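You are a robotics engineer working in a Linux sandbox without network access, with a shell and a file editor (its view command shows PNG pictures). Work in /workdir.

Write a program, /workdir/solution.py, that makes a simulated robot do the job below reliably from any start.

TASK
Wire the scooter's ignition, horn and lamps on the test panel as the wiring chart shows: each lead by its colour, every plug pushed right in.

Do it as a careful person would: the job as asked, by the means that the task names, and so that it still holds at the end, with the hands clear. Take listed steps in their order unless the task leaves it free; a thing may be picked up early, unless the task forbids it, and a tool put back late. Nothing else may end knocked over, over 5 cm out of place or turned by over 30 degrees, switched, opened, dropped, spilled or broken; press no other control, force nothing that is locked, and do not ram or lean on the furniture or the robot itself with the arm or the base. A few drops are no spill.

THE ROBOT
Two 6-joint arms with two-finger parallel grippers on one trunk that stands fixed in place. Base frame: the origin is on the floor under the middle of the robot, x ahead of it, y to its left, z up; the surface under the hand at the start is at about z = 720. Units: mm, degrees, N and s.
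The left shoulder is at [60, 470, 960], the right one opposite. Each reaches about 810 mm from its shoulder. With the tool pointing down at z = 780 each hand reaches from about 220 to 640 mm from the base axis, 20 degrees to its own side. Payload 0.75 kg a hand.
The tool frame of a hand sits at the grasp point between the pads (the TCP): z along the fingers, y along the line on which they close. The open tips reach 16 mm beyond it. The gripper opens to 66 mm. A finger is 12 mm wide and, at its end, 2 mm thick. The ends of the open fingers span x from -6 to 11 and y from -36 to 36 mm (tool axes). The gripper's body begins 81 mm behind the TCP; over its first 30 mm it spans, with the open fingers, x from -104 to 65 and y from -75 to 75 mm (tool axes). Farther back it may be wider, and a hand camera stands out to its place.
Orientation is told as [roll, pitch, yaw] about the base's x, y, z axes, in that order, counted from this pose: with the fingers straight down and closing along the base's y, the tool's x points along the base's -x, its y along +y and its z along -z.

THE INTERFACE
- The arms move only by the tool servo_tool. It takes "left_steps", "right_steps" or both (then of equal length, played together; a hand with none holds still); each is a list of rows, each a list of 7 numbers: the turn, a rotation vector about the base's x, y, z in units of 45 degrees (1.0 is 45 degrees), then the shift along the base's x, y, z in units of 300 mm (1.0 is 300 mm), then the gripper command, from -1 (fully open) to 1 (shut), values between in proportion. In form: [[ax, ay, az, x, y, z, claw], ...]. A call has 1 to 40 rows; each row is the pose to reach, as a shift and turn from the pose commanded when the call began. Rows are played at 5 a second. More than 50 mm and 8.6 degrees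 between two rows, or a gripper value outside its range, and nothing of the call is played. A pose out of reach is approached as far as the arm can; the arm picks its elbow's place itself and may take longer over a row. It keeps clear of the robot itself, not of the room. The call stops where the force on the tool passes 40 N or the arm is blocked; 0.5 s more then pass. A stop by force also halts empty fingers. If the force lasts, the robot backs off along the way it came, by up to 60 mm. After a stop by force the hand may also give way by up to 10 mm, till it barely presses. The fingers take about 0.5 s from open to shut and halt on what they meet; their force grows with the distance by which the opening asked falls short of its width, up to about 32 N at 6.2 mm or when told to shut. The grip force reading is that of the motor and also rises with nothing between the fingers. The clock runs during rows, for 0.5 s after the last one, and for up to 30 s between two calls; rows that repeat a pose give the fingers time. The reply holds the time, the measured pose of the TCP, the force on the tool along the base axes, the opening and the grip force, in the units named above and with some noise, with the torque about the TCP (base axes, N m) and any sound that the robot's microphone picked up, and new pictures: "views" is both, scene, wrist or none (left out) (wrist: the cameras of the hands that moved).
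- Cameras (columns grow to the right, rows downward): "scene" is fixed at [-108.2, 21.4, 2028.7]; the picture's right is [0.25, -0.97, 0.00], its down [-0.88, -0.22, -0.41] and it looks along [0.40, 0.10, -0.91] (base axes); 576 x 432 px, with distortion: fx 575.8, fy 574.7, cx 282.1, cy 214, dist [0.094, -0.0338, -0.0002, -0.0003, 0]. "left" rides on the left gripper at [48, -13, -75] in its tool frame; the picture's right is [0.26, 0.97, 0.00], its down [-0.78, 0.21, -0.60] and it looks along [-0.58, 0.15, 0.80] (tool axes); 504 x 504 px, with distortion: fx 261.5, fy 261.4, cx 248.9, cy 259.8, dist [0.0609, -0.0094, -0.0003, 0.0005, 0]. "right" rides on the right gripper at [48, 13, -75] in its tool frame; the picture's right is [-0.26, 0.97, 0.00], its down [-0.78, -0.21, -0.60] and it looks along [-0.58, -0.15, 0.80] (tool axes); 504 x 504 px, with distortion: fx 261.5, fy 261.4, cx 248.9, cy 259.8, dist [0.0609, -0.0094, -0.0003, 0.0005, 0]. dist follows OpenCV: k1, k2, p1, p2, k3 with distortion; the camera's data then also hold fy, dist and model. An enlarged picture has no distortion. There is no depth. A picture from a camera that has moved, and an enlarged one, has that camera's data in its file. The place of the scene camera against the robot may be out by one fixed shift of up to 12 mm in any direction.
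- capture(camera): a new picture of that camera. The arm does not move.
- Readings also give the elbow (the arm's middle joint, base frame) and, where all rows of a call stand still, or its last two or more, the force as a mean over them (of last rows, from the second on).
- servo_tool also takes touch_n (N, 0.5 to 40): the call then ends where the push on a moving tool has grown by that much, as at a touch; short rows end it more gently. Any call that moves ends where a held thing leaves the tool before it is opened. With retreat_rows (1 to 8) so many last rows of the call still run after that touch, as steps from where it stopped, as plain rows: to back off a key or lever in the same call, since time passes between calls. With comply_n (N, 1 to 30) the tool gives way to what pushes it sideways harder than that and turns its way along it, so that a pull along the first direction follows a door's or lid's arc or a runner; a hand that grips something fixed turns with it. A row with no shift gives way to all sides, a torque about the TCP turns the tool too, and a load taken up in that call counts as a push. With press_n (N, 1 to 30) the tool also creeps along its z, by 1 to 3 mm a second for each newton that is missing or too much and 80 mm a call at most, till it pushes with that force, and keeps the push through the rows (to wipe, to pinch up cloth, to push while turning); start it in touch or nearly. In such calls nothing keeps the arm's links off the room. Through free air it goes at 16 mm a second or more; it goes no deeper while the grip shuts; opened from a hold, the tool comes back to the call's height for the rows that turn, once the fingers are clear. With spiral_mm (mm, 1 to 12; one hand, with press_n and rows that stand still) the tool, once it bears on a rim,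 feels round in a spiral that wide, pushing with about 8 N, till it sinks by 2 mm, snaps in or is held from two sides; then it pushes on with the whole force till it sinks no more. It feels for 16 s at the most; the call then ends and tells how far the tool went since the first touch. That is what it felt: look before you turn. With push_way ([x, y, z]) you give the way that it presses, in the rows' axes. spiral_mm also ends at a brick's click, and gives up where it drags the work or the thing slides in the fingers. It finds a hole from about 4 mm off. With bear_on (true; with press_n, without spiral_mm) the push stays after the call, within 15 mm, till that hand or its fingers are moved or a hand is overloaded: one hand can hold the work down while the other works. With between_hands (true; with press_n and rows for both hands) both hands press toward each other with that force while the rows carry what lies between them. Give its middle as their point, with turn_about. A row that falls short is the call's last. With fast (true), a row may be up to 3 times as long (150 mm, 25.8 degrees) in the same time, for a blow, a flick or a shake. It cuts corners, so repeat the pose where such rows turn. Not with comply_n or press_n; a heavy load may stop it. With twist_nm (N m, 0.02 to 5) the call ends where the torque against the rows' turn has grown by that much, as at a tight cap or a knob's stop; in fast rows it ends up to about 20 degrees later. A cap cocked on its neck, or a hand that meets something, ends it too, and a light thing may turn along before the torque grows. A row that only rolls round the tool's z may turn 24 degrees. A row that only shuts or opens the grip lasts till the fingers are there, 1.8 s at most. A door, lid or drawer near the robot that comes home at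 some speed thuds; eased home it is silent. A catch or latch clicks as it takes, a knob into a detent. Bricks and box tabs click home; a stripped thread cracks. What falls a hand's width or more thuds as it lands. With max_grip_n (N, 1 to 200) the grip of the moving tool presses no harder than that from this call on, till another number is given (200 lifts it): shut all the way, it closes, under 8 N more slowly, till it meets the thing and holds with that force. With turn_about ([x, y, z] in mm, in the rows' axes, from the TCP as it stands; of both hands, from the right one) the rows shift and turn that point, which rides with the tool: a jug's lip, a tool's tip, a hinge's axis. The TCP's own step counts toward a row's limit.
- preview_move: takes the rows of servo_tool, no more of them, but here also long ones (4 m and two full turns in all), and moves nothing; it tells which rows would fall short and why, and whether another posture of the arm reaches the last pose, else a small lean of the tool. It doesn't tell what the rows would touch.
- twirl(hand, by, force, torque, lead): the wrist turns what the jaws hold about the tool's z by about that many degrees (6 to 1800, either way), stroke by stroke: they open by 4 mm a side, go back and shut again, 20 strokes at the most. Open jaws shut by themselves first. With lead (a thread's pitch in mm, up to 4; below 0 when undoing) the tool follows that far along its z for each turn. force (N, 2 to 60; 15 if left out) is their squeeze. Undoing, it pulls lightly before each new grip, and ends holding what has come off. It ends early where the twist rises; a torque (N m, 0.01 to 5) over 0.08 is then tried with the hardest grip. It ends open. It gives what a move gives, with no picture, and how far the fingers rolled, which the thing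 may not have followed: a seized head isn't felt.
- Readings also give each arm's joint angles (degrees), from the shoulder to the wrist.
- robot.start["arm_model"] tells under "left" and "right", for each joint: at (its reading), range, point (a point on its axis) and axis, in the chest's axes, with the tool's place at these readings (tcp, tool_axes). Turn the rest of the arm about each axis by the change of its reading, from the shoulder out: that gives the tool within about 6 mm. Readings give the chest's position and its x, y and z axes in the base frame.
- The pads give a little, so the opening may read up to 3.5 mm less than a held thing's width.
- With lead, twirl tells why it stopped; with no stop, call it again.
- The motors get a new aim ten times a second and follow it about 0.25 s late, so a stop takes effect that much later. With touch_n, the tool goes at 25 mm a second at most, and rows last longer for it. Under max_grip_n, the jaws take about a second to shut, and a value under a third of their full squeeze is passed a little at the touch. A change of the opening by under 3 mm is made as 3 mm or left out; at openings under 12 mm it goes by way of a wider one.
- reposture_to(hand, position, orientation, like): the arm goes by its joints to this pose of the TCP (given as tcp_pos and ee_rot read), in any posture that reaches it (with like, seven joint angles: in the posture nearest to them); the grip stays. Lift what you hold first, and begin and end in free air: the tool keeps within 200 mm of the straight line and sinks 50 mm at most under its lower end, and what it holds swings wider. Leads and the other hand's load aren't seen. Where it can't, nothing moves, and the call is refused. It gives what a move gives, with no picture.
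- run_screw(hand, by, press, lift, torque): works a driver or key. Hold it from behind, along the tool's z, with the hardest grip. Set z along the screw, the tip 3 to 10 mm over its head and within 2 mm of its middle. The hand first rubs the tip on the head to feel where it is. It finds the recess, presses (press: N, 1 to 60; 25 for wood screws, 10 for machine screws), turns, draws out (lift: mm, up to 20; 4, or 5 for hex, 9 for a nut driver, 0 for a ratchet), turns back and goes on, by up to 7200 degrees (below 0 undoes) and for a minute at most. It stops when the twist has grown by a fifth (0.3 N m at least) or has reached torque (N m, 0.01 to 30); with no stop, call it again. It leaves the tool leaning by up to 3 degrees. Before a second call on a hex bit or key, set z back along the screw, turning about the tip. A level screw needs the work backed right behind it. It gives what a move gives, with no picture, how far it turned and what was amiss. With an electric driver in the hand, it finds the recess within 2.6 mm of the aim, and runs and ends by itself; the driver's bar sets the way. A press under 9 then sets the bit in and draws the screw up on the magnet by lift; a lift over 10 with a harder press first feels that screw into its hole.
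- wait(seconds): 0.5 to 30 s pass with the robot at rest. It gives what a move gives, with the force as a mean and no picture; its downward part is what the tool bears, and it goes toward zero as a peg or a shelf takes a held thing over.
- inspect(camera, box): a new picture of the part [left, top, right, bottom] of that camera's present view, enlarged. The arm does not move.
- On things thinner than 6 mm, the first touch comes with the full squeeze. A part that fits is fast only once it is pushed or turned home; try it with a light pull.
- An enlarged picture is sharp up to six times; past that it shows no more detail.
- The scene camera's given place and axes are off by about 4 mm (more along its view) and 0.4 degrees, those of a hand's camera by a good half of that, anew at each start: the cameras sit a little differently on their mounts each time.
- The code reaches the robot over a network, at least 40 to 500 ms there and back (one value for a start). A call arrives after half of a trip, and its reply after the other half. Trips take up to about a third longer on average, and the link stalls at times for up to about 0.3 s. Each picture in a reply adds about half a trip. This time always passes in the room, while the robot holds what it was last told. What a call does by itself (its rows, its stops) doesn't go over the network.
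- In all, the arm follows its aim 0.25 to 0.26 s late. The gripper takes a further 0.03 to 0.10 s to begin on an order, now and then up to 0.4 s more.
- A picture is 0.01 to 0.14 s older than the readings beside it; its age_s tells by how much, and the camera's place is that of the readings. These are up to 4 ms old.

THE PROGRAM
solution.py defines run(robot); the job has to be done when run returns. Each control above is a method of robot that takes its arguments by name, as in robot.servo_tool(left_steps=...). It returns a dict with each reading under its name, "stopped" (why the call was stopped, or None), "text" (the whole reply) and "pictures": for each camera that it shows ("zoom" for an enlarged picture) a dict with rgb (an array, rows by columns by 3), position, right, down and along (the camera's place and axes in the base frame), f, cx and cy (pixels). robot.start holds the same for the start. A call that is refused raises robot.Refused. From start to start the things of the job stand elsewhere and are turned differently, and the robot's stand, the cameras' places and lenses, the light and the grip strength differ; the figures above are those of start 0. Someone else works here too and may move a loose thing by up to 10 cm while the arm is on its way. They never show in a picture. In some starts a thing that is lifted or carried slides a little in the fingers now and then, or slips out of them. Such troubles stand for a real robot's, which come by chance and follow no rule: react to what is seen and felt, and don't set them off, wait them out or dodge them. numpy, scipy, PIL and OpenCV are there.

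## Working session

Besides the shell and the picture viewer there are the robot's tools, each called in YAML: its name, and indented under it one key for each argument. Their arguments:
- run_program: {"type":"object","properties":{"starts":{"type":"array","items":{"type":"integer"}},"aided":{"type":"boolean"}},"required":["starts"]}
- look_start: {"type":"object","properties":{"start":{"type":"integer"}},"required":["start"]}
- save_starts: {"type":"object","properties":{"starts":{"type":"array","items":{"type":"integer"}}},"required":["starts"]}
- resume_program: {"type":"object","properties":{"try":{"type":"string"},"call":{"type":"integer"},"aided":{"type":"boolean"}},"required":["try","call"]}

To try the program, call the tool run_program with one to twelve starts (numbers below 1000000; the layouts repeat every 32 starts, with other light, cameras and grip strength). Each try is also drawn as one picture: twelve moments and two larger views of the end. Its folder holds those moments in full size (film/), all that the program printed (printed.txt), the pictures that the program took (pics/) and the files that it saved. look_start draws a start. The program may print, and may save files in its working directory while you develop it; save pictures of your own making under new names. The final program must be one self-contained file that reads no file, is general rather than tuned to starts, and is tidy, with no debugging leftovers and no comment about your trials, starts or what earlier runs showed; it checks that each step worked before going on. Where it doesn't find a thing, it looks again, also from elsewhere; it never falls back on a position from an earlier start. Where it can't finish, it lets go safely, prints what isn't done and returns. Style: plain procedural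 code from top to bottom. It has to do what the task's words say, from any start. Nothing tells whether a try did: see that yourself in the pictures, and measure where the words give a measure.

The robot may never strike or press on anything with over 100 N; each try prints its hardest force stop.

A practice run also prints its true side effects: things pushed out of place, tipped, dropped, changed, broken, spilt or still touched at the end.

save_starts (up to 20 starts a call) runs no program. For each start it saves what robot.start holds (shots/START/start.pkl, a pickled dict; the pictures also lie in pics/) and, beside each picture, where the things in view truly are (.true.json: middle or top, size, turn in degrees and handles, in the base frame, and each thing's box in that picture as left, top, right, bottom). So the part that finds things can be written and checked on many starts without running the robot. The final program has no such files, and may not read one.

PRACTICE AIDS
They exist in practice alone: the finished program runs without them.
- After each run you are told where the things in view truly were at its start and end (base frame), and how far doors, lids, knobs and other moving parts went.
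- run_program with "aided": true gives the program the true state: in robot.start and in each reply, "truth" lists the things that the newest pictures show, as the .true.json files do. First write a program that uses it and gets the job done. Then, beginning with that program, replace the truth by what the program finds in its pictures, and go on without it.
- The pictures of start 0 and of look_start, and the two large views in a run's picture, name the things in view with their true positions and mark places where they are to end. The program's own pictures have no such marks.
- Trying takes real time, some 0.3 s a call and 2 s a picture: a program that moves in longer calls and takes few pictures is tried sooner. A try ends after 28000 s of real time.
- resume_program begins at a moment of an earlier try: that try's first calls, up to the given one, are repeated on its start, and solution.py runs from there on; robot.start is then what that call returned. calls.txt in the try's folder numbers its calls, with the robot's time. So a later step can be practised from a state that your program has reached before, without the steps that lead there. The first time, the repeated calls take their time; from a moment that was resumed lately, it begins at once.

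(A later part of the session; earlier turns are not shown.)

```bash
cd /workdir && cat plug.py
```

```text
# ---------------------------------------------------------------- outlines

def sample(image, uv):
    uv = uv.astype(np.float32).reshape(len(uv), -1, 2)
    return cv2.remap(image, uv, None, cv2.INTER_LINEAR)


def spaced(lines):
    """Points along lines given as (start, end, count), and the lines' directions there."""
    return np.array([(a + (b - a) * s, unit(b - a)) for a, b, n in lines for s in (np.arange(n) + 0.7) / (n + 0.4)]).transpose(1, 0, 2)


def find_edges(pic, points, ways, reach):
    """The strongest edges within reach mm of the given edge points: pixels, normals, strengths and pixels to the mm."""
    uv = pixels(pic, points)
    along = pixels(pic, points + ways) - uv
    along /= norm(along, axis=1)[:, None] + 1e-9
    normal = along[:, ::-1] * [1, -1]
    scale = pic['f'] / norm(points.mean(0) - pic['T'][:3, 3])
    reach = max(reach * scale, 1.2)
    offsets = np.arange(-np.ceil(reach) - 3, np.ceil(reach) + 3.1, 0.5)
    across = uv[:, None] + normal[:, None] * offsets[:, None]
    image = np.sqrt(pic['rgb'].astype(np.float32))
    profile = np.mean([sample(image, across + along[:, None] * s * scale) for s in (-0.6, -0.3, 0, 0.3, 0.6)], 0)
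    slope = norm(gaussian_filter1d(profile, 1.5, axis=1, order=1), axis=2)
    crest = (slope[:, 1:-1] >= slope[:, 2:]) & (slope[:, 1:-1] > slope[:, :-2])
    i = (np.sqrt(slope[:, 1:-1]) * crest * np.exp(-0.7 * (offsets[1:-1] / reach) ** 2)).argmax(1) + 1
    a, b, c = (slope[np.arange(len(i)), i + k] for k in (-1, 0, 1))
    shift = offsets[i] + np.clip(0.25 * (a - c) / (a - 2 * b + c - 1e-9), -0.5, 0.5)
    return uv + normal * shift[:, None], normal, b, scale


def fit_outline(pics, outline, P, spread, reaches):
    """Fit a thing's pose to its edges in the pictures. Gives the pose and the share of its edges that were met."""
    v, prior = np.zeros(6), 1 / np.array(spread, float)
    for reach in reaches:
        pose, seen = P @ nudge(v), []
        for pic in pics:
            points, ways = outline(apply(inv(pose), pic['T'][:3, 3]))
            seen.append((pic, points, *find_edges(pic, apply(pose, points), ways @ pose[:3, :3].T, reach)))

        def misses(v):
            return np.concatenate([((pixels(pic, apply(P @ nudge(v), points)) - uv) * normal).sum(1) / np.hypot(0.3, 0.06 * scale)
                                   for pic, points, uv, normal, _, scale in seen])

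        clear = np.clip(np.concatenate([s[4] for s in seen]) / 0.2 - 0.3, 0, 1)
        for tolerance in np.array([5, 3, 2]) * max(reach, 0.6):
            weight = clear / np.sqrt(1 + (misses(v) / tolerance) ** 4)
            A = np.vstack([jacobian(misses, v, [0.01] * 6) * weight[:, None], np.diag(prior)])
            v = v - np.linalg.lstsq(A, np.r_[weight * misses(v), prior * v], rcond=None)[0]
    return P @ nudge(v), float(np.mean(clear / (1 + (misses(v) / 1.6) ** 4)))


def finger_outline(eye):
    corners = np.array([[12.2, 47.2, -6], [8.9, 33.35, 16], [-1.4, 33.25, 16], [-9.3, 35.45, -6]])
    return spaced([(a * [1, s, 1], b * [1, s, 1], n) for s in (-1, 1) for a, b, n in zip(corners, corners[1:], (8, 5, 8))])


def find_fingers(hand, pics):
    """Correct the camera's place on the hand by the open fingertips, which stay dark in all the pictures."""
    dark = np.max([cv2.GaussianBlur(pic['rgb'], (0, 0), 0.6).mean(2) for pic in pics], 0).clip(0, 100).astype(np.float32)
    pic = dict(pics[0], rgb=cv2.merge([dark] * 3), T=state[hand]['mount'])
    points, ways = finger_outline(None)
    outward = np.cross(ways, points - pic['T'][:3, 3]) * np.sign(points[:, 1:2])
    outward /= norm(outward, axis=1)[:, None]
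    shifts = np.mgrid[-8:8.1:0.7, -8:8.1:0.7, -8:8.1:2].reshape(3, -1).T @ pic['T'][:3, :3].T
    outer, inner = (sample(dark, pixels(pic, shifts[:, None] + points + s * outward)) for s in (1, -1))
    start = frame(p=shifts[np.abs((outer - inner).mean(1)).argmax()])
    P, share = fit_outline([pic], finger_outline, start, [0.3] * 3 + [3] * 3, [1, 0.7, 0.5])
    if share > 0.6:
        tip = apply(inv(pic['T']) @ P, FINGERTIP)
        calibrate(hand, lambda x: (apply(inv(tool_camera(hand, x)), FINGERTIP) - tip) / [0.2, 0.2, 0.7])
    return share, P


# ---------------------------------------------------------------- plugs
# A plug's frame sits in the middle of its eight-sided body, z toward the pin, x out of one of the flats.

RADIUS, BODY, PIN_TIP, TAIL = 6.5, 12.5, 26.5, 22.5
FINGERTIP = np.array([3.7, 0.0, 16.0])
HUES = {'red': (3, 10, 0.5), 'yellow': (48, 7, 0.6), 'green': (131, 25, 0.35), 'blue': (221, 11, 0.45), 'purple': (284, 25, 0.35)}


def colour_map(rgb, colour):
    """How much each pixel looks like a lead of this colour, from 0 to 1."""
    hue, saturation, value = cv2.split(cv2.cvtColor(cv2.GaussianBlur(rgb, (0, 0), 0.7).astype(np.float32) / 255, cv2.COLOR_RGB2HSV))
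    if colour == 'white':
        return np.clip((0.26 - saturation) / 0.08, 0, 1) * np.clip((value - 0.42) / 0.2, 0, 1)
    middle, width, least = HUES[colour]
    return (np.clip((width - np.abs(wrap(hue - middle))) / 4 + 0.5, 0, 1) * np.clip((saturation - least) / 0.15 + 0.5, 0, 1)
            * np.clip((value - 0.1) / 0.08, 0, 1))


def heading_of(v):
    return np.degrees(np.arctan2(v[1], v[0]))


def plug_frame(centre, axis, up=UP):
    side = unit(np.cross(axis, up + np.array([1e-6, 2e-6, 0])))
    return frame(np.c_[np.cross(side, axis), side, axis], centre)


def lying_plug(x, y, z, heading):
    return plug_frame((x, y, z), zyz(heading, 90)[:, 2])


def plug_outline(eye):
    """The edges of a plug that are seen from this place in its frame."""
    flats = np.array([zyz(45 * i, 90)[:, 2] for i in range(8)])
    corners = RADIUS * (flats + np.roll(flats, -1, 0)) / (1 + np.sqrt(0.5))
    facing = flats @ eye - RADIUS > 0.08 * norm(eye)
    end = BODY * UP
    lines = [(corners[i] - end, corners[i] + end, 8) for i in range(8) if facing[i] or facing[i - 7]]
    lines += [(corners[i - 1] + s * end, corners[i] + s * end, 3) for i in range(8) for s in (-1, 1)
              if facing[i] or (s * eye[2] - BODY > 0.35 * norm(eye) and s > 0)]
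    side = unit(np.cross(UP, eye))
    hidden = max(0, BODY + eye[2]) / max(norm(eye[:2]), 1) * RADIUS / (TAIL - BODY)
    if hidden < 0.6:
        base, top = [4.4 * side - end, -4.4 * side - end], [2.5 * side - TAIL * UP, -2.5 * side - TAIL * UP]
        lines += [(a + (b - a) * hidden, b, 3) for a, b in zip(base, top)]
    return spaced(lines or [(corners[i - 1] - end, corners[i] - end, 3) for i in range(8)])


def plug_likeness(pic, tint, centres, axes):
    """For many poses at once: how much of the plug's shape has the colour, less how much of its surroundings has."""
    inside = [(a, b, 0) for a in (-10, -5, 0, 5, 10) for b in (-5, 0, 5)] + [(-16, 2, 0), (-16, -2, 0), (-20, 0, 0), (-24, 0, 0)]
    outside = [(a, s * b, c) for s in (-1, 1) for a, b, c in
               [(-9, 9.5, 0), (-3, 9.5, 0), (3, 9.5, 0), (9, 9.5, 0), (-16, 6.5, -1), (-21, 5.5, -1), (15, 3.5, 1), (15, 5.5, 1)]]
    a, b, beyond = np.array(inside + outside, float).T[:, :, None]
    view = centres - pic['T'][:3, 3]
    view /= norm(view, axis=1)[:, None]
    side = np.cross(axes, view)
    side /= norm(side, axis=1)[:, None] + 1e-9
    cap = np.cross(view, side) * RADIUS * np.abs((axes * view).sum(1))[:, None]
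    values = sample(tint, pixels(pic, centres[:, None] + a * axes[:, None] + b * side[:, None] + beyond * cap[:, None]))
    return values[:, :len(inside)].mean(1) - values[:, len(inside):].mean(1)


def match_plug(pics, colour, P, spread, sway):
    """The pose near P whose shape fits the colour best. spread: how far its middle may be off (3 x 3); sway: its direction."""
    random = np.random.default_rng(0)
    tints = [cv2.GaussianBlur(colour_map(pic['rgb'], colour), (0, 0), 0.8 * pic['f'] / norm(P[:3, 3] - pic['T'][:3, 3])) for pic in pics]
    guesses = np.r_[P[:3, 3], P[:3, 2]] + np.c_[random.normal(size=(3000, 3)) @ spread, random.normal(size=(3000, 3)) * sway]
    for size in (1.5, 1.0, 0.6, 0.3, 0):
        guesses[:, 3:] /= norm(guesses[:, 3:], axis=1)[:, None]
        scores = np.mean([plug_likeness(pic, tint, guesses[:, :3], guesses[:, 3:]) for pic, tint in zip(pics, tints)], 0)
        best = guesses[np.argsort(-scores)[:40]]
        guesses = np.repeat(best, 25, 0) + random.normal(size=(1000, 6)) * size * [1, 1, 1, 0.08, 0.08, 0.08]
    middle = best[:8].mean(0)
    return plug_frame(middle[:3], unit(middle[3:]), P[:3, 0]), scores.max()


def fit_plug(pics, P, pitches=(-30, -15, 0, 15, 30)):
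    """Fit a plug's edges, starting from several rolls and from several slopes toward the camera."""
    P = plug_frame(P[:3, 3], P[:3, 2], pics[0]['T'][:3, 3] - P[:3, 3])
    spread = (10, 10, 15, 4, 4, 4)
    fits = [fit_outline(pics, plug_outline, P @ nudge([0, pitch, 0, 0, 0, 0]) @ nudge([0, 0, roll, 0, 0, 0]), spread, [2.5, 1.7, 1])
            for pitch in pitches for roll in (-15, 0, 15)]
    fits = [fit_outline(pics, plug_outline, pose, spread, [1.5, 1, 0.6, 0.4]) for pose, _ in sorted(fits, key=lambda fit: -fit[1])[:3]]
    return max(fits, key=lambda fit: fit[1])


def plug_template(heading, k):
    grid = np.stack(np.mgrid[-28 * k:28 * k + 1, -28 * k:28 * k + 1], -1) / k @ turn([0, 0, heading])[:2, :2]
    along, across = grid[..., 0], np.abs(grid[..., 1])
    width = np.where(along > -BODY, RADIUS + 0.6, np.interp(along, [-TAIL - 0.1, -TAIL, -BODY], [1.5, 2.5, 4.5]))
    inside = np.clip((width - across) * k + 0.5, 0, 1) * np.clip((BODY - along) * k + 0.5, 0, 1) * (along > -TAIL - 3)
    around = (1 - inside) * (across < 12) * (along > -TAIL - 3) * (along < BODY + 7) * ((along < BODY) | (across > 2))
    return (inside / inside.sum() - around / around.sum()).astype(np.float32)


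def find_plugs(pic, colour, centre, half, least=0.6):
    """Plugs of a colour that lie flat, with their axis at centre's height, best first."""
    k = 1
    plan = flatten(pic, colour_map(pic['rgb'], colour), centre, (half[0] + 28, half[1] + 28), k)
    headings = np.arange(0, 360, 10)
    scores = np.stack([cv2.matchTemplate(plan, plug_template(a, k), cv2.TM_CCORR) for a in headings])
    found = []
    while scores.max() > least and len(found) < 6:
        n, i, j = np.unravel_index(np.argmax(scores), scores.shape)
        a, b, c = scores[n - 1, i, j], scores[n, i, j], scores[(n + 1) % 36, i, j]
        offset = (np.array([i, j]) - np.array(scores.shape[1:]) // 2) / k
        found.append((b, lying_plug(*(centre[:2] + offset), centre[2], headings[n] + 5 * (a - c) / (a - 2 * b + c - 1e-6))))
        scores[:, max(0, i - 13):i + 14, max(0, j - 13):j + 14] = 0
    return found
```

```bash
cd /workdir && cat dev.py lib.py mk.sh show.py e7.py e8.py
```

```text
import pickle
np.set_printoptions(precision=2, suppress=True, linewidth=200)
def keep(name, pic):
    pickle.dump(dict(pic=pic, state={k: v for k, v in state.items() if k not in ('robot', 'marks', 'reply')}), open(name + '.pkl', 'wb'))
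def dump(name='state'):
    pickle.dump({k: v for k, v in state.items() if k not in ('robot', 'marks', 'reply')}, open(name + '.pkl', 'wb'))
def restore(robot, data):
    import base64, zlib
    state.update(pickle.loads(zlib.decompress(base64.b64decode(data)))); state['robot'] = robot; state['marks'] = draw_marks()
def scene(name, centre, half=200):
    pic = state['robot'].start['pictures'].get('scene') if 'scenecam' not in state else state['scenecam']
    pic = state['scenecam'] = {k: v for k, v in pic.items() if k != 'rgb'}
    c = apply(nudge(state['x'][:6]), centre)
    u, v = pixels(pic, c, camera_frame(pic)); w = min(half * pic['f'] / norm(c - pic['position']), 288)
    u = np.clip(u, w, 576 - w); v = np.clip(v, .75 * w, 432 - .75 * w)
    keep(name, state['robot'].inspect(camera='scene', box=[int(u - w), int(v - .75 * w), int(u + w), int(v + .75 * w)])['pictures']['zoom'])
def say(h, what, T=None):
    t = tool(h); r = state['reply']
    print(what, 'tcp', t[:3, 3], 'q', state[h]['q'].round(1), 'miss', None if T is None else np.r_[twist(t @ inv(T))[:3], t[:3, 3] - T[:3, 3]], 'F', state[h]['force'], 'gap', state[h]['gap'], 't', r['clock'], r['stopped'] or '')
def begin(robot):
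    start_up(robot); state['marks'] = draw_marks()
    state['x'] = np.zeros(66); state['P'] = np.diag(np.r_[0.1, 0.1, 2, 15, 15, 1, ARM_SPREAD, ARM_SPREAD] ** 2)
    state['x'][:6] = panel_from_afar()[1]
def grasp_pose(plug, tilt=40, height=-1.4, ahead=3.0):
    R = turn([0, -90 + tilt, 0])
    return plug @ frame(R, np.array([height, 0, ahead]) - R @ FINGERTIP)
def viewpoint(target, R, distance):
    return frame(R, np.array(target, float) - distance * R[:, 2] - 10 * R[:, 0])
def held(h, name=None, colour='red', H=None):
    pic = dict(state['robot'].inspect(camera=h, box=[160, 100, 360, 300])['pictures']['zoom'], T=tool_camera(h))
    if name: keep(name, pic)
    if H is None:
        H, s = match_plug([pic], colour, inv(grasp_pose(np.eye(4))), np.eye(3) * 3, 0.15)
        H, share = fit_plug([pic], H)
    else: H, share = fit_outline([pic], plug_outline, H, (10, 10, 15, 4, 4, 4), [2.5, 1.7, 1, .6, .4])
    print('held', share, H[:3, 3], H[:3, 2], 'tip', apply(H, [0, 0, PIN_TIP]))
    return H
def upright(H, xy, z, heading):
    """tool pose with the pin tip at xy, z"""
    axis = H[:3, 2]; A = plug_frame(H[:3, 3], axis, -UP)
    return plug_frame((*xy, z + PIN_TIP), -UP, -zyz(heading, 90)[:, 2]) @ inv(A)
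def tip(h, H, xy):
    P = tool(h) @ H
    return np.r_[apply(P, [0, 0, PIN_TIP]) - [*xy, 0], np.degrees(P[:2, 2])]
import os
for f in ('core.py','panel.py','plug.py','job.py','dev.py'):
    if os.path.exists('/workdir/'+f): exec(open('/workdir/'+f).read())
def load(run,n):
    d=pickle.load(open(f'/workdir/runs/{run}/{n}.pkl','rb')); state.update(d.get('state',{})); 
    if 'marks' not in state: state['marks']=draw_marks()
    return d['pic']
def bright(rgb,g=0.7): return (255*(rgb[:,:,::-1]/255.)**g).astype(np.uint8).copy()
def overlay(pic,P,k=3,half=40,g=0.7):
    im=cv2.resize(bright(pic['rgb'],g),None,fx=k,fy=k,interpolation=cv2.INTER_CUBIC)
    X,_=plug_outline(apply(inv(P),pic['T'][:3,3])); X=np.vstack([X,[[0,0,PIN_TIP]]])
    for u in pixels(pic,apply(P,X)): cv2.circle(im,tuple(((u+.5)*k).astype(int)),1,(255,0,255),-1)
    c=(pixels(pic,P[:3,3])+.5)*k; s=half*k*pic['f']/norm(P[:3,3]-pic['T'][:3,3])
    M=np.array([[s/200,0,c[0]-s],[0,s/200,c[1]-s]])
    return cv2.warpAffine(im,M,(400,400),flags=cv2.WARP_INVERSE_MAP|cv2.INTER_LINEAR)
def sheet(ims,cols,name='m'):
    H=max(i.shape[0] for i in ims);W=max(i.shape[1] for i in ims)
    ims=[np.pad(i,((0,H-i.shape[0]),(0,W-i.shape[1]),(0,0))) for i in ims]
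    while len(ims)%cols: ims.append(ims[0]*0)
    cv2.imwrite(f'/workdir/tmp/{name}.png',np.vstack([np.hstack(ims[i:i+cols]) for i in range(0,len(ims),cols)]))
#!/bin/bash
# mk.sh exp.py [statefile]
cd /workdir
cat core.py panel.py plug.py $( [ -f job.py ] && echo job.py ) dev.py > solution.py
if [ -n "$2" ]; then python3 -c "
import base64,zlib;print('DATA =',repr(base64.b64encode(zlib.compress(open('$2','rb').read())).decode()))" >> solution.py; fi
cat $1 >> solution.py
python3 -m py_compile solution.py
import sys,pickle,cv2,numpy as np
# usage: show.py out cols dir name...
out,cols,d=sys.argv[1],int(sys.argv[2]),sys.argv[3]
ims=[]
for n in sys.argv[4:]:
    if n.endswith('.png') or n.endswith('.jpg'): im=cv2.imread(f'{d}/{n}')
    else: im=pickle.load(open(f'{d}/{n}.pkl','rb'))['pic']['rgb'][:,:,::-1].copy()
    im=(255*(im/255.)**0.7).astype(np.uint8)
    cv2.putText(im,n[-28:],(3,14),0,0.45,(0,255,255),1)
    ims.append(im)
H=max(i.shape[0] for i in ims);W=max(i.shape[1] for i in ims)
ims=[np.pad(i,((0,H-i.shape[0]),(0,W-i.shape[1]),(0,0))) for i in ims]
while len(ims)%cols: ims.append(ims[0]*0)
cv2.imwrite(f'tmp/{out}.png',np.vstack([np.hstack(ims[i:i+cols]) for i in range(0,len(ims),cols)]))
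def run(robot):
    begin(robot); h = 'left'
    measure_friction(h); print('band', state[h]['band'], gravity_load(state[h]['q']))
    swing('right', inv(nudge(state['x'][:6])) @ frame(attitude(0, 0), (330, -380, 950)))
    pics = []
    for target, R, d in (((-10, 90, 0), attitude(0, 0), 190), ((-30, 20, 0), attitude(25, 25), 90), ((-30, 40, 0), attitude(25, 50), 70), ((-30, 100, 0), attitude(-60, 0), 100), ((-10, 140, 0), attitude(90, -35), 90)):
        T = viewpoint(target, R, d); swing(h, T); pic = look(h); print('marks', pic['marks']); say(h, 'seen', T); pics.append(pic); keep(f'c{len(pics)}', pic)
    print(state['x'][:36])
    print(find_fingers(h, pics)); print(state['x'][:36])
    P = lying_plug(63, 252, -25.3, -90)
    G = grasp_pose(P); state[h]['opening'] = 30
    T = frame(p=(0, 0, 40)) @ G; glide(h, T, hold=1); say(h, 'hover', T)
    pic = look(h, (60, 0, 420, 360)); keep('hover', pic); print('marks', pic['marks']); say(h, 'seen', T)
    P, s = match_plug([pic], 'red', P, np.eye(3) * 4, 0.1); P, share = fit_plug([pic], P); print(s, share, P[:3, 3], P[:3, 2], P[:3, 0])
    G = grasp_pose(plug_frame(P[:3, 3], P[:3, 2]))
    T = frame(p=(0, 0, 6)) @ G; glide(h, T, step=10, hold=1); say(h, 'low', T)
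    glide(h, G, step=3, hold=1); say(h, 'down', G); settle(h, G, tolerance=1, tries=2); say(h, 'down', G)
    set_opening(h, 0, rows=4); say(h, 'shut', G)
    T = frame(p=(0, 0, 50)) @ G; glide(h, T, hold=1); say(h, 'up', T)
    H = held(h, 'up'); scene('s1', P[:3, 3] + [0, 40, 40], 130)
    xy = (1, 162)
    glide(h, frame(attitude(50, 0), (20, 220, 70))); say(h, 'mid')
    T = upright(H, xy, 25, 20); glide(h, T, hold=1); say(h, 'over', T)
    pic = look(h); keep('over', pic); print('marks', pic['marks']); scene('s2', (0, 180, 30), 180)
    H = held(h, 'h2', H=H)
    T = upright(H, xy, 6, 20); glide(h, T, step=8, hold=1); print(tip(h, H, xy))
    pic = look(h, (100, 0, 400, 300)); keep('over2', pic); print('marks', pic['marks']); print(tip(h, H, xy))
    T = upright(H, xy, 3, 20)
    for _ in range(4):
        follow(h, [joints_for(h, T)], hold=1); print(tip(h, H, xy))
    pic = look(h, (160, 60, 360, 260)); keep('over3', pic); print('marks', pic['marks']); print(tip(h, H, xy))
    state['H'] = H
    dump()
def run(robot):
    restore(robot, DATA); take_readings(robot.start); h = 'left'; H = state['H']; xy = (1, 162)
    print(tip(h, H, xy))
    arm = state[h]; q0 = arm['q']
    play(h, [q0] * 5, q0, press_n=25, spiral_mm=3, push_way=[0, 0, -1])
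    r = state['reply']; print(tip(h, H, xy), arm['force'], r[h + '_ft_torque'], arm['gap'], r['stopped'])
    pic = look(h, (160, 100, 360, 300)); keep('p', pic); H2 = held(h, H=H); print('   plug', tip(h, H2, xy))
    print(state['reply']['text'])
    scene('s3', (0, 162, 20), 70)
    dump()
```

View /workdir/start0/pics/000_scene.png

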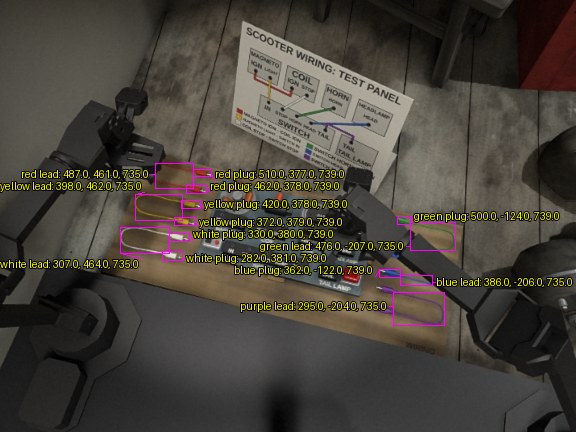

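```bash
cd /workdir && ls runs runs/011_start7 runs/014_start7 runs/015* 2>/dev/null; cat runs/011_start7/printed.txt | cut -c1-260; cat runs/011_start7/calls.txt | cut -c1-200 | head -60
```

```text
runs:
002_start1
004_start1
005_start4
006_start4
007_start7
008_start7
009_start7
010_start7
011_start7
012_start7
013_start4
013_start7
014_start7
015_start7

runs/011_start7:
c1.pkl
c2.pkl
c3.pkl
c4.pkl
c5.pkl
calls.txt
film
film.png
h2.pkl
hover.pkl
over.pkl
over2.pkl
over3.pkl
pics
printed.txt
s1.pkl
s2.pkl
solution.py
state.pkl
up.pkl

runs/014_start7:
calls.txt
film
film.png
p.pkl
pics
printed.txt
s3.pkl
solution.py
state.pkl

runs/015_start7:
a.pkl
b.pkl
calls.txt
film
film.png
pics
printed.txt
s.pkl
solution.py
band [0.12 0.48 0.26 0.17 0.09 0.15] [ 0.    4.31  4.08 -0.08  0.1   0.  ]
marks 24
seen tcp [ -4.1   89.35 181.44] q [-34.   18.9  84.9   0.   76.1 -33.9] miss [-1.03  0.76  2.5  -4.1  -0.65 -8.56] F [-3.8  2.2 -1.1] gap 65.9 t 10.5 
marks 29
seen tcp [-53.94  11.01  87.31] q [-57.2  26.5  97.   32.6  56.7 -97.6] miss [ 0.61 -0.69  0.31  2.31  3.26  1.51] F [-0.7 -0.8  2.1] gap 65.9 t 14.2 
marks 25
seen tcp [-71.54  17.99  55.33] q [ -67.7   33.8  104.6   61.8   61.8 -130.4] miss [-0.52 -0.19 -0.42  1.24 -2.06  2.67] F [0.8 0.1 2. ] gap 65.9 t 16.7 
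marks 31
seen tcp [-27.14  89.97  95.09] q [-35.8  22.4  97.9   0.7  60.8  26.1] miss [ 0.19  1.5   0.75 -2.14 -1.37 -4.91] F [ 1.1 -0.9 -2.2] gap 65.9 t 22.8 
marks 13
seen tcp [-10.91 196.18  71.53] q [ -5.3  20.4 115.4 -42.4  52.8 -62.9] miss [ 1.42  1.89 -0.95 -0.91 -3.64  3.55] F [ 3.8 -0.8 -2.2] gap 65.9 t 29.5 
[  0.04   0.05  -0.36 431.77 130.61 764.64   0.28   0.34  -0.41  -1.53   0.13  -1.55   0.     0.02   0.01   0.02  -0.05   0.     0.    -0.03   0.     0.    -0.01  -0.64  -0.04   0.07  -0.03   1.6
  -2.07   3.82   0.     0.03   0.05   0.07   0.04   0.14]
(0.9232927466806783, array([[ 1.  , -0.  ,  0.  , -0.09],
       [ 0.  ,  1.  , -0.  , -1.87],
       [-0.  ,  0.  ,  1.  , -3.  ],
       [ 0.  ,  0.  ,  0.  ,  1.  ]]))
[  0.06   0.08  -0.33 430.94 131.35 764.96   0.3    0.29  -0.32  -1.53   0.09  -1.56   0.     0.01   0.05   0.05  -0.09   0.    -0.    -0.04   0.     0.01  -0.01  -0.96  -0.05   0.05  -0.04   1.71
  -1.54   3.03   0.01   0.04   0.07   0.06   0.02   0.19]
hover tcp [ 63.47 262.3   24.35] q [  6.5  37.4  98.7 -46.   59.7 -50.6] miss [-0.05 -0.42  0.09  0.47  0.18  1.17] F [-3.1  0.1  1.8] gap 29.9 t 32.2 
marks 0
seen tcp [ 62.81 261.65  24.76] q [  6.5  37.3  98.8 -46.2  59.8 -50.5] miss [-0.17 -0.41  0.06 -0.19 -0.47  1.58] F [-3.1  0.1  1.8] gap 29.9 t 32.2 
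0.9941775 0.9833457377210671 [ 62.07 253.45 -27.93] [ 0.   -1.   -0.03] [ 0.08 -0.03  1.  ]
low tcp [ 61.56 263.56 -13.82] q [  6.2  42.2  98.1 -46.5  56.2 -48.4] miss [-0.42  0.26  0.06 -0.48  0.26 -0.68] F [-4.   0.7  1.2] gap 29.9 t 34.4 
down tcp [ 64.12 263.72 -18.98] q [  6.   42.9  97.8 -46.7  55.1 -47.8] miss [ 0.17 -0.39  0.06  2.07  0.42  0.17] F [-3.1  0.2  3.2] gap 29.9 t 35.7 
down tcp [ 62.44 263.1  -19.37] q [  6.   42.9  98.  -46.7  55.3 -48. ] miss [-0.01  0.01  0.16  0.4  -0.2  -0.23] F [ 0.6 -0.5  0.9] gap 29.9 t 37.9 
shut tcp [ 62.15 263.   -19.47] q [  6.   42.9  98.1 -46.8  55.2 -47.9] miss [-0.01  0.01  0.16  0.1  -0.3  -0.33] F [0.8 0.9 1.1] gap 12.6 t 39.6 
up tcp [ 60.26 262.74  27.5 ] q [  6.   36.4  99.  -44.   59.7 -53. ] miss [-0.3   0.57 -0.08 -1.79 -0.56 -3.35] F [ 4.2  0.5 -3.3] gap 12.6 t 41.1 
held 0.9135944008647101 [ 1.58  0.14 13.4 ] [0.78 0.01 0.62] tip [22.29  0.29 29.93]
mid tcp [ 22.77 222.36  71.88] q [-16.5  22.1 103.6   1.   54.3 -63.1] miss None F [ 5.2  0.3 -1.5] gap 12.6 t 44.8 
over tcp [ -6.02 158.4   64.4 ] q [ -46.9   21.6  128.4   89.3   45.  -139.1] miss [ 0.03  0.07 -1.05  1.85 -0.23  3.31] F [ 0.5 -0.2  1.7] gap 12.6 t 47.7 
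marks 0
held 0.8342886080085156 [ 1.45  0.14 13.63] [0.79 0.   0.61] tip [22.37  0.16 29.9 ]
[ 0.03  0.34  6.14  0.2  -0.1 ]
marks 5
[ 0.68  0.24  5.97  0.24 -0.04]
[-0.18  0.5   1.88  0.11  0.07]
[-1.    1.2   1.52 -0.32  0.45]
[ 0.09 -0.49  1.53 -0.21  0.09]
[-0.32  0.22  2.29 -0.24 -0.17]
marks 3
[-0.91  0.01  2.63 -0.26 -0.26]
1 0.1 s inspect
2 1.8 s servo_tool
3 3.3 s servo_tool
4 4.8 s servo_tool
5 8.3 s servo_tool
6 10.5 s servo_tool
7 10.8 s inspect
8 14.2 s servo_tool
9 14.4 s inspect
10 16.7 s servo_tool
11 16.9 s inspect
12 22.8 s servo_tool
13 23.0 s inspect
14 29.5 s servo_tool
15 29.8 s inspect
16 32.2 s servo_tool
17 32.4 s inspect
18 34.4 s servo_tool
19 35.7 s servo_tool
20 36.8 s servo_tool
21 37.9 s servo_tool
22 39.6 s servo_tool
23 41.1 s servo_tool
24 41.3 s inspect
25 41.9 s inspect
26 44.8 s servo_tool
27 47.7 s servo_tool
28 47.9 s inspect
29 48.3 s inspect
30 48.6 s inspect
31 50.2 s servo_tool
32 50.5 s inspect
33 51.8 s servo_tool
34 52.9 s servo_tool
35 54.1 s servo_tool
36 55.2 s servo_tool
37 55.4 s inspect
```

```bash
cd /workdir && python3 show.py m 3 runs/011_start7 hover up s1 over s2 over2 && python3 - <<'E'
import cv2
a=cv2.imread('/workdir/tmp/m.png'); print(a.shape)
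E
cat runs/014_start7/printed.txt | cut -c1-700
```

```text
(1008, 1728, 3)
[-0.82  0.31  2.32 -0.26 -0.24]
[  2.36   0.3  -15.5    2.58  -0.4 ] [-3.1 -0.1  4.8] [0.02, 0.0, 0.06] 12.6 stopped in row 5 (left hand): it sank and bears again, or is held from two sides; the commanded pose is now the measured one
held 0.8796716333012886 [ 1.05  0.15 12.86] [0.82 0.02 0.57] tip [22.82  0.81 27.95]
   plug [  0.11   0.01 -14.57  -0.93  -0.15]
clock: 60.5
left_tcp_pos: [424.4, 285.3, 789.4]
left_ee_rot: [0.0, -54.7, 17.3]
left_ft_force: [-3.1, -0.1, 4.8]
left_mean force: [-3.48, 2.55, 9.19]
left_ft_torque: [0.02, 0.0, 0.06]
left_finger_gap: 12.6
left_grasp_force: 33.4
left_joint angles: [48.2, 31.3, 0.0, 128.0, -98.5, 48.6, 154.5]
left_elbow: [198.0, 316.1, 1185.0]
right_tcp_pos: [327.8, -379.0, 955.0]
right_ee_rot: [0.7, 0.5, 0.0]
right_ft_force: [1.7, 0.4, 0.7]
right_mean force: [1.18, 0.45, -0.09]
right_ft_torque: [-0.04, 0.09, 0.05]
right_finger_gap: 65.9
right_grasp_force: 0.0
right_joint angles: [18.1, -10.3, 0.0, 122.0, 0.9, 68.6, 17.8]
right_elbow: [65.0, -468.1, 1265.9]
left joints allow a turn about the tool's z of: [330.0, -20.0]
the left tool went since the first touch: [0.1, 0.7, -14.1]
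chest position: [-0.2, -0.0, 959.9]
chest axes: [[1.0, 0.0, 0.0002], [0.0, 1.0, 0.0001], [-0.0002, -0.0001, 1.0]]
heard: snap
stopped in row 5 (left hand): it sank and bears again, or is held from two sides; the commanded pose is now the measured one
```

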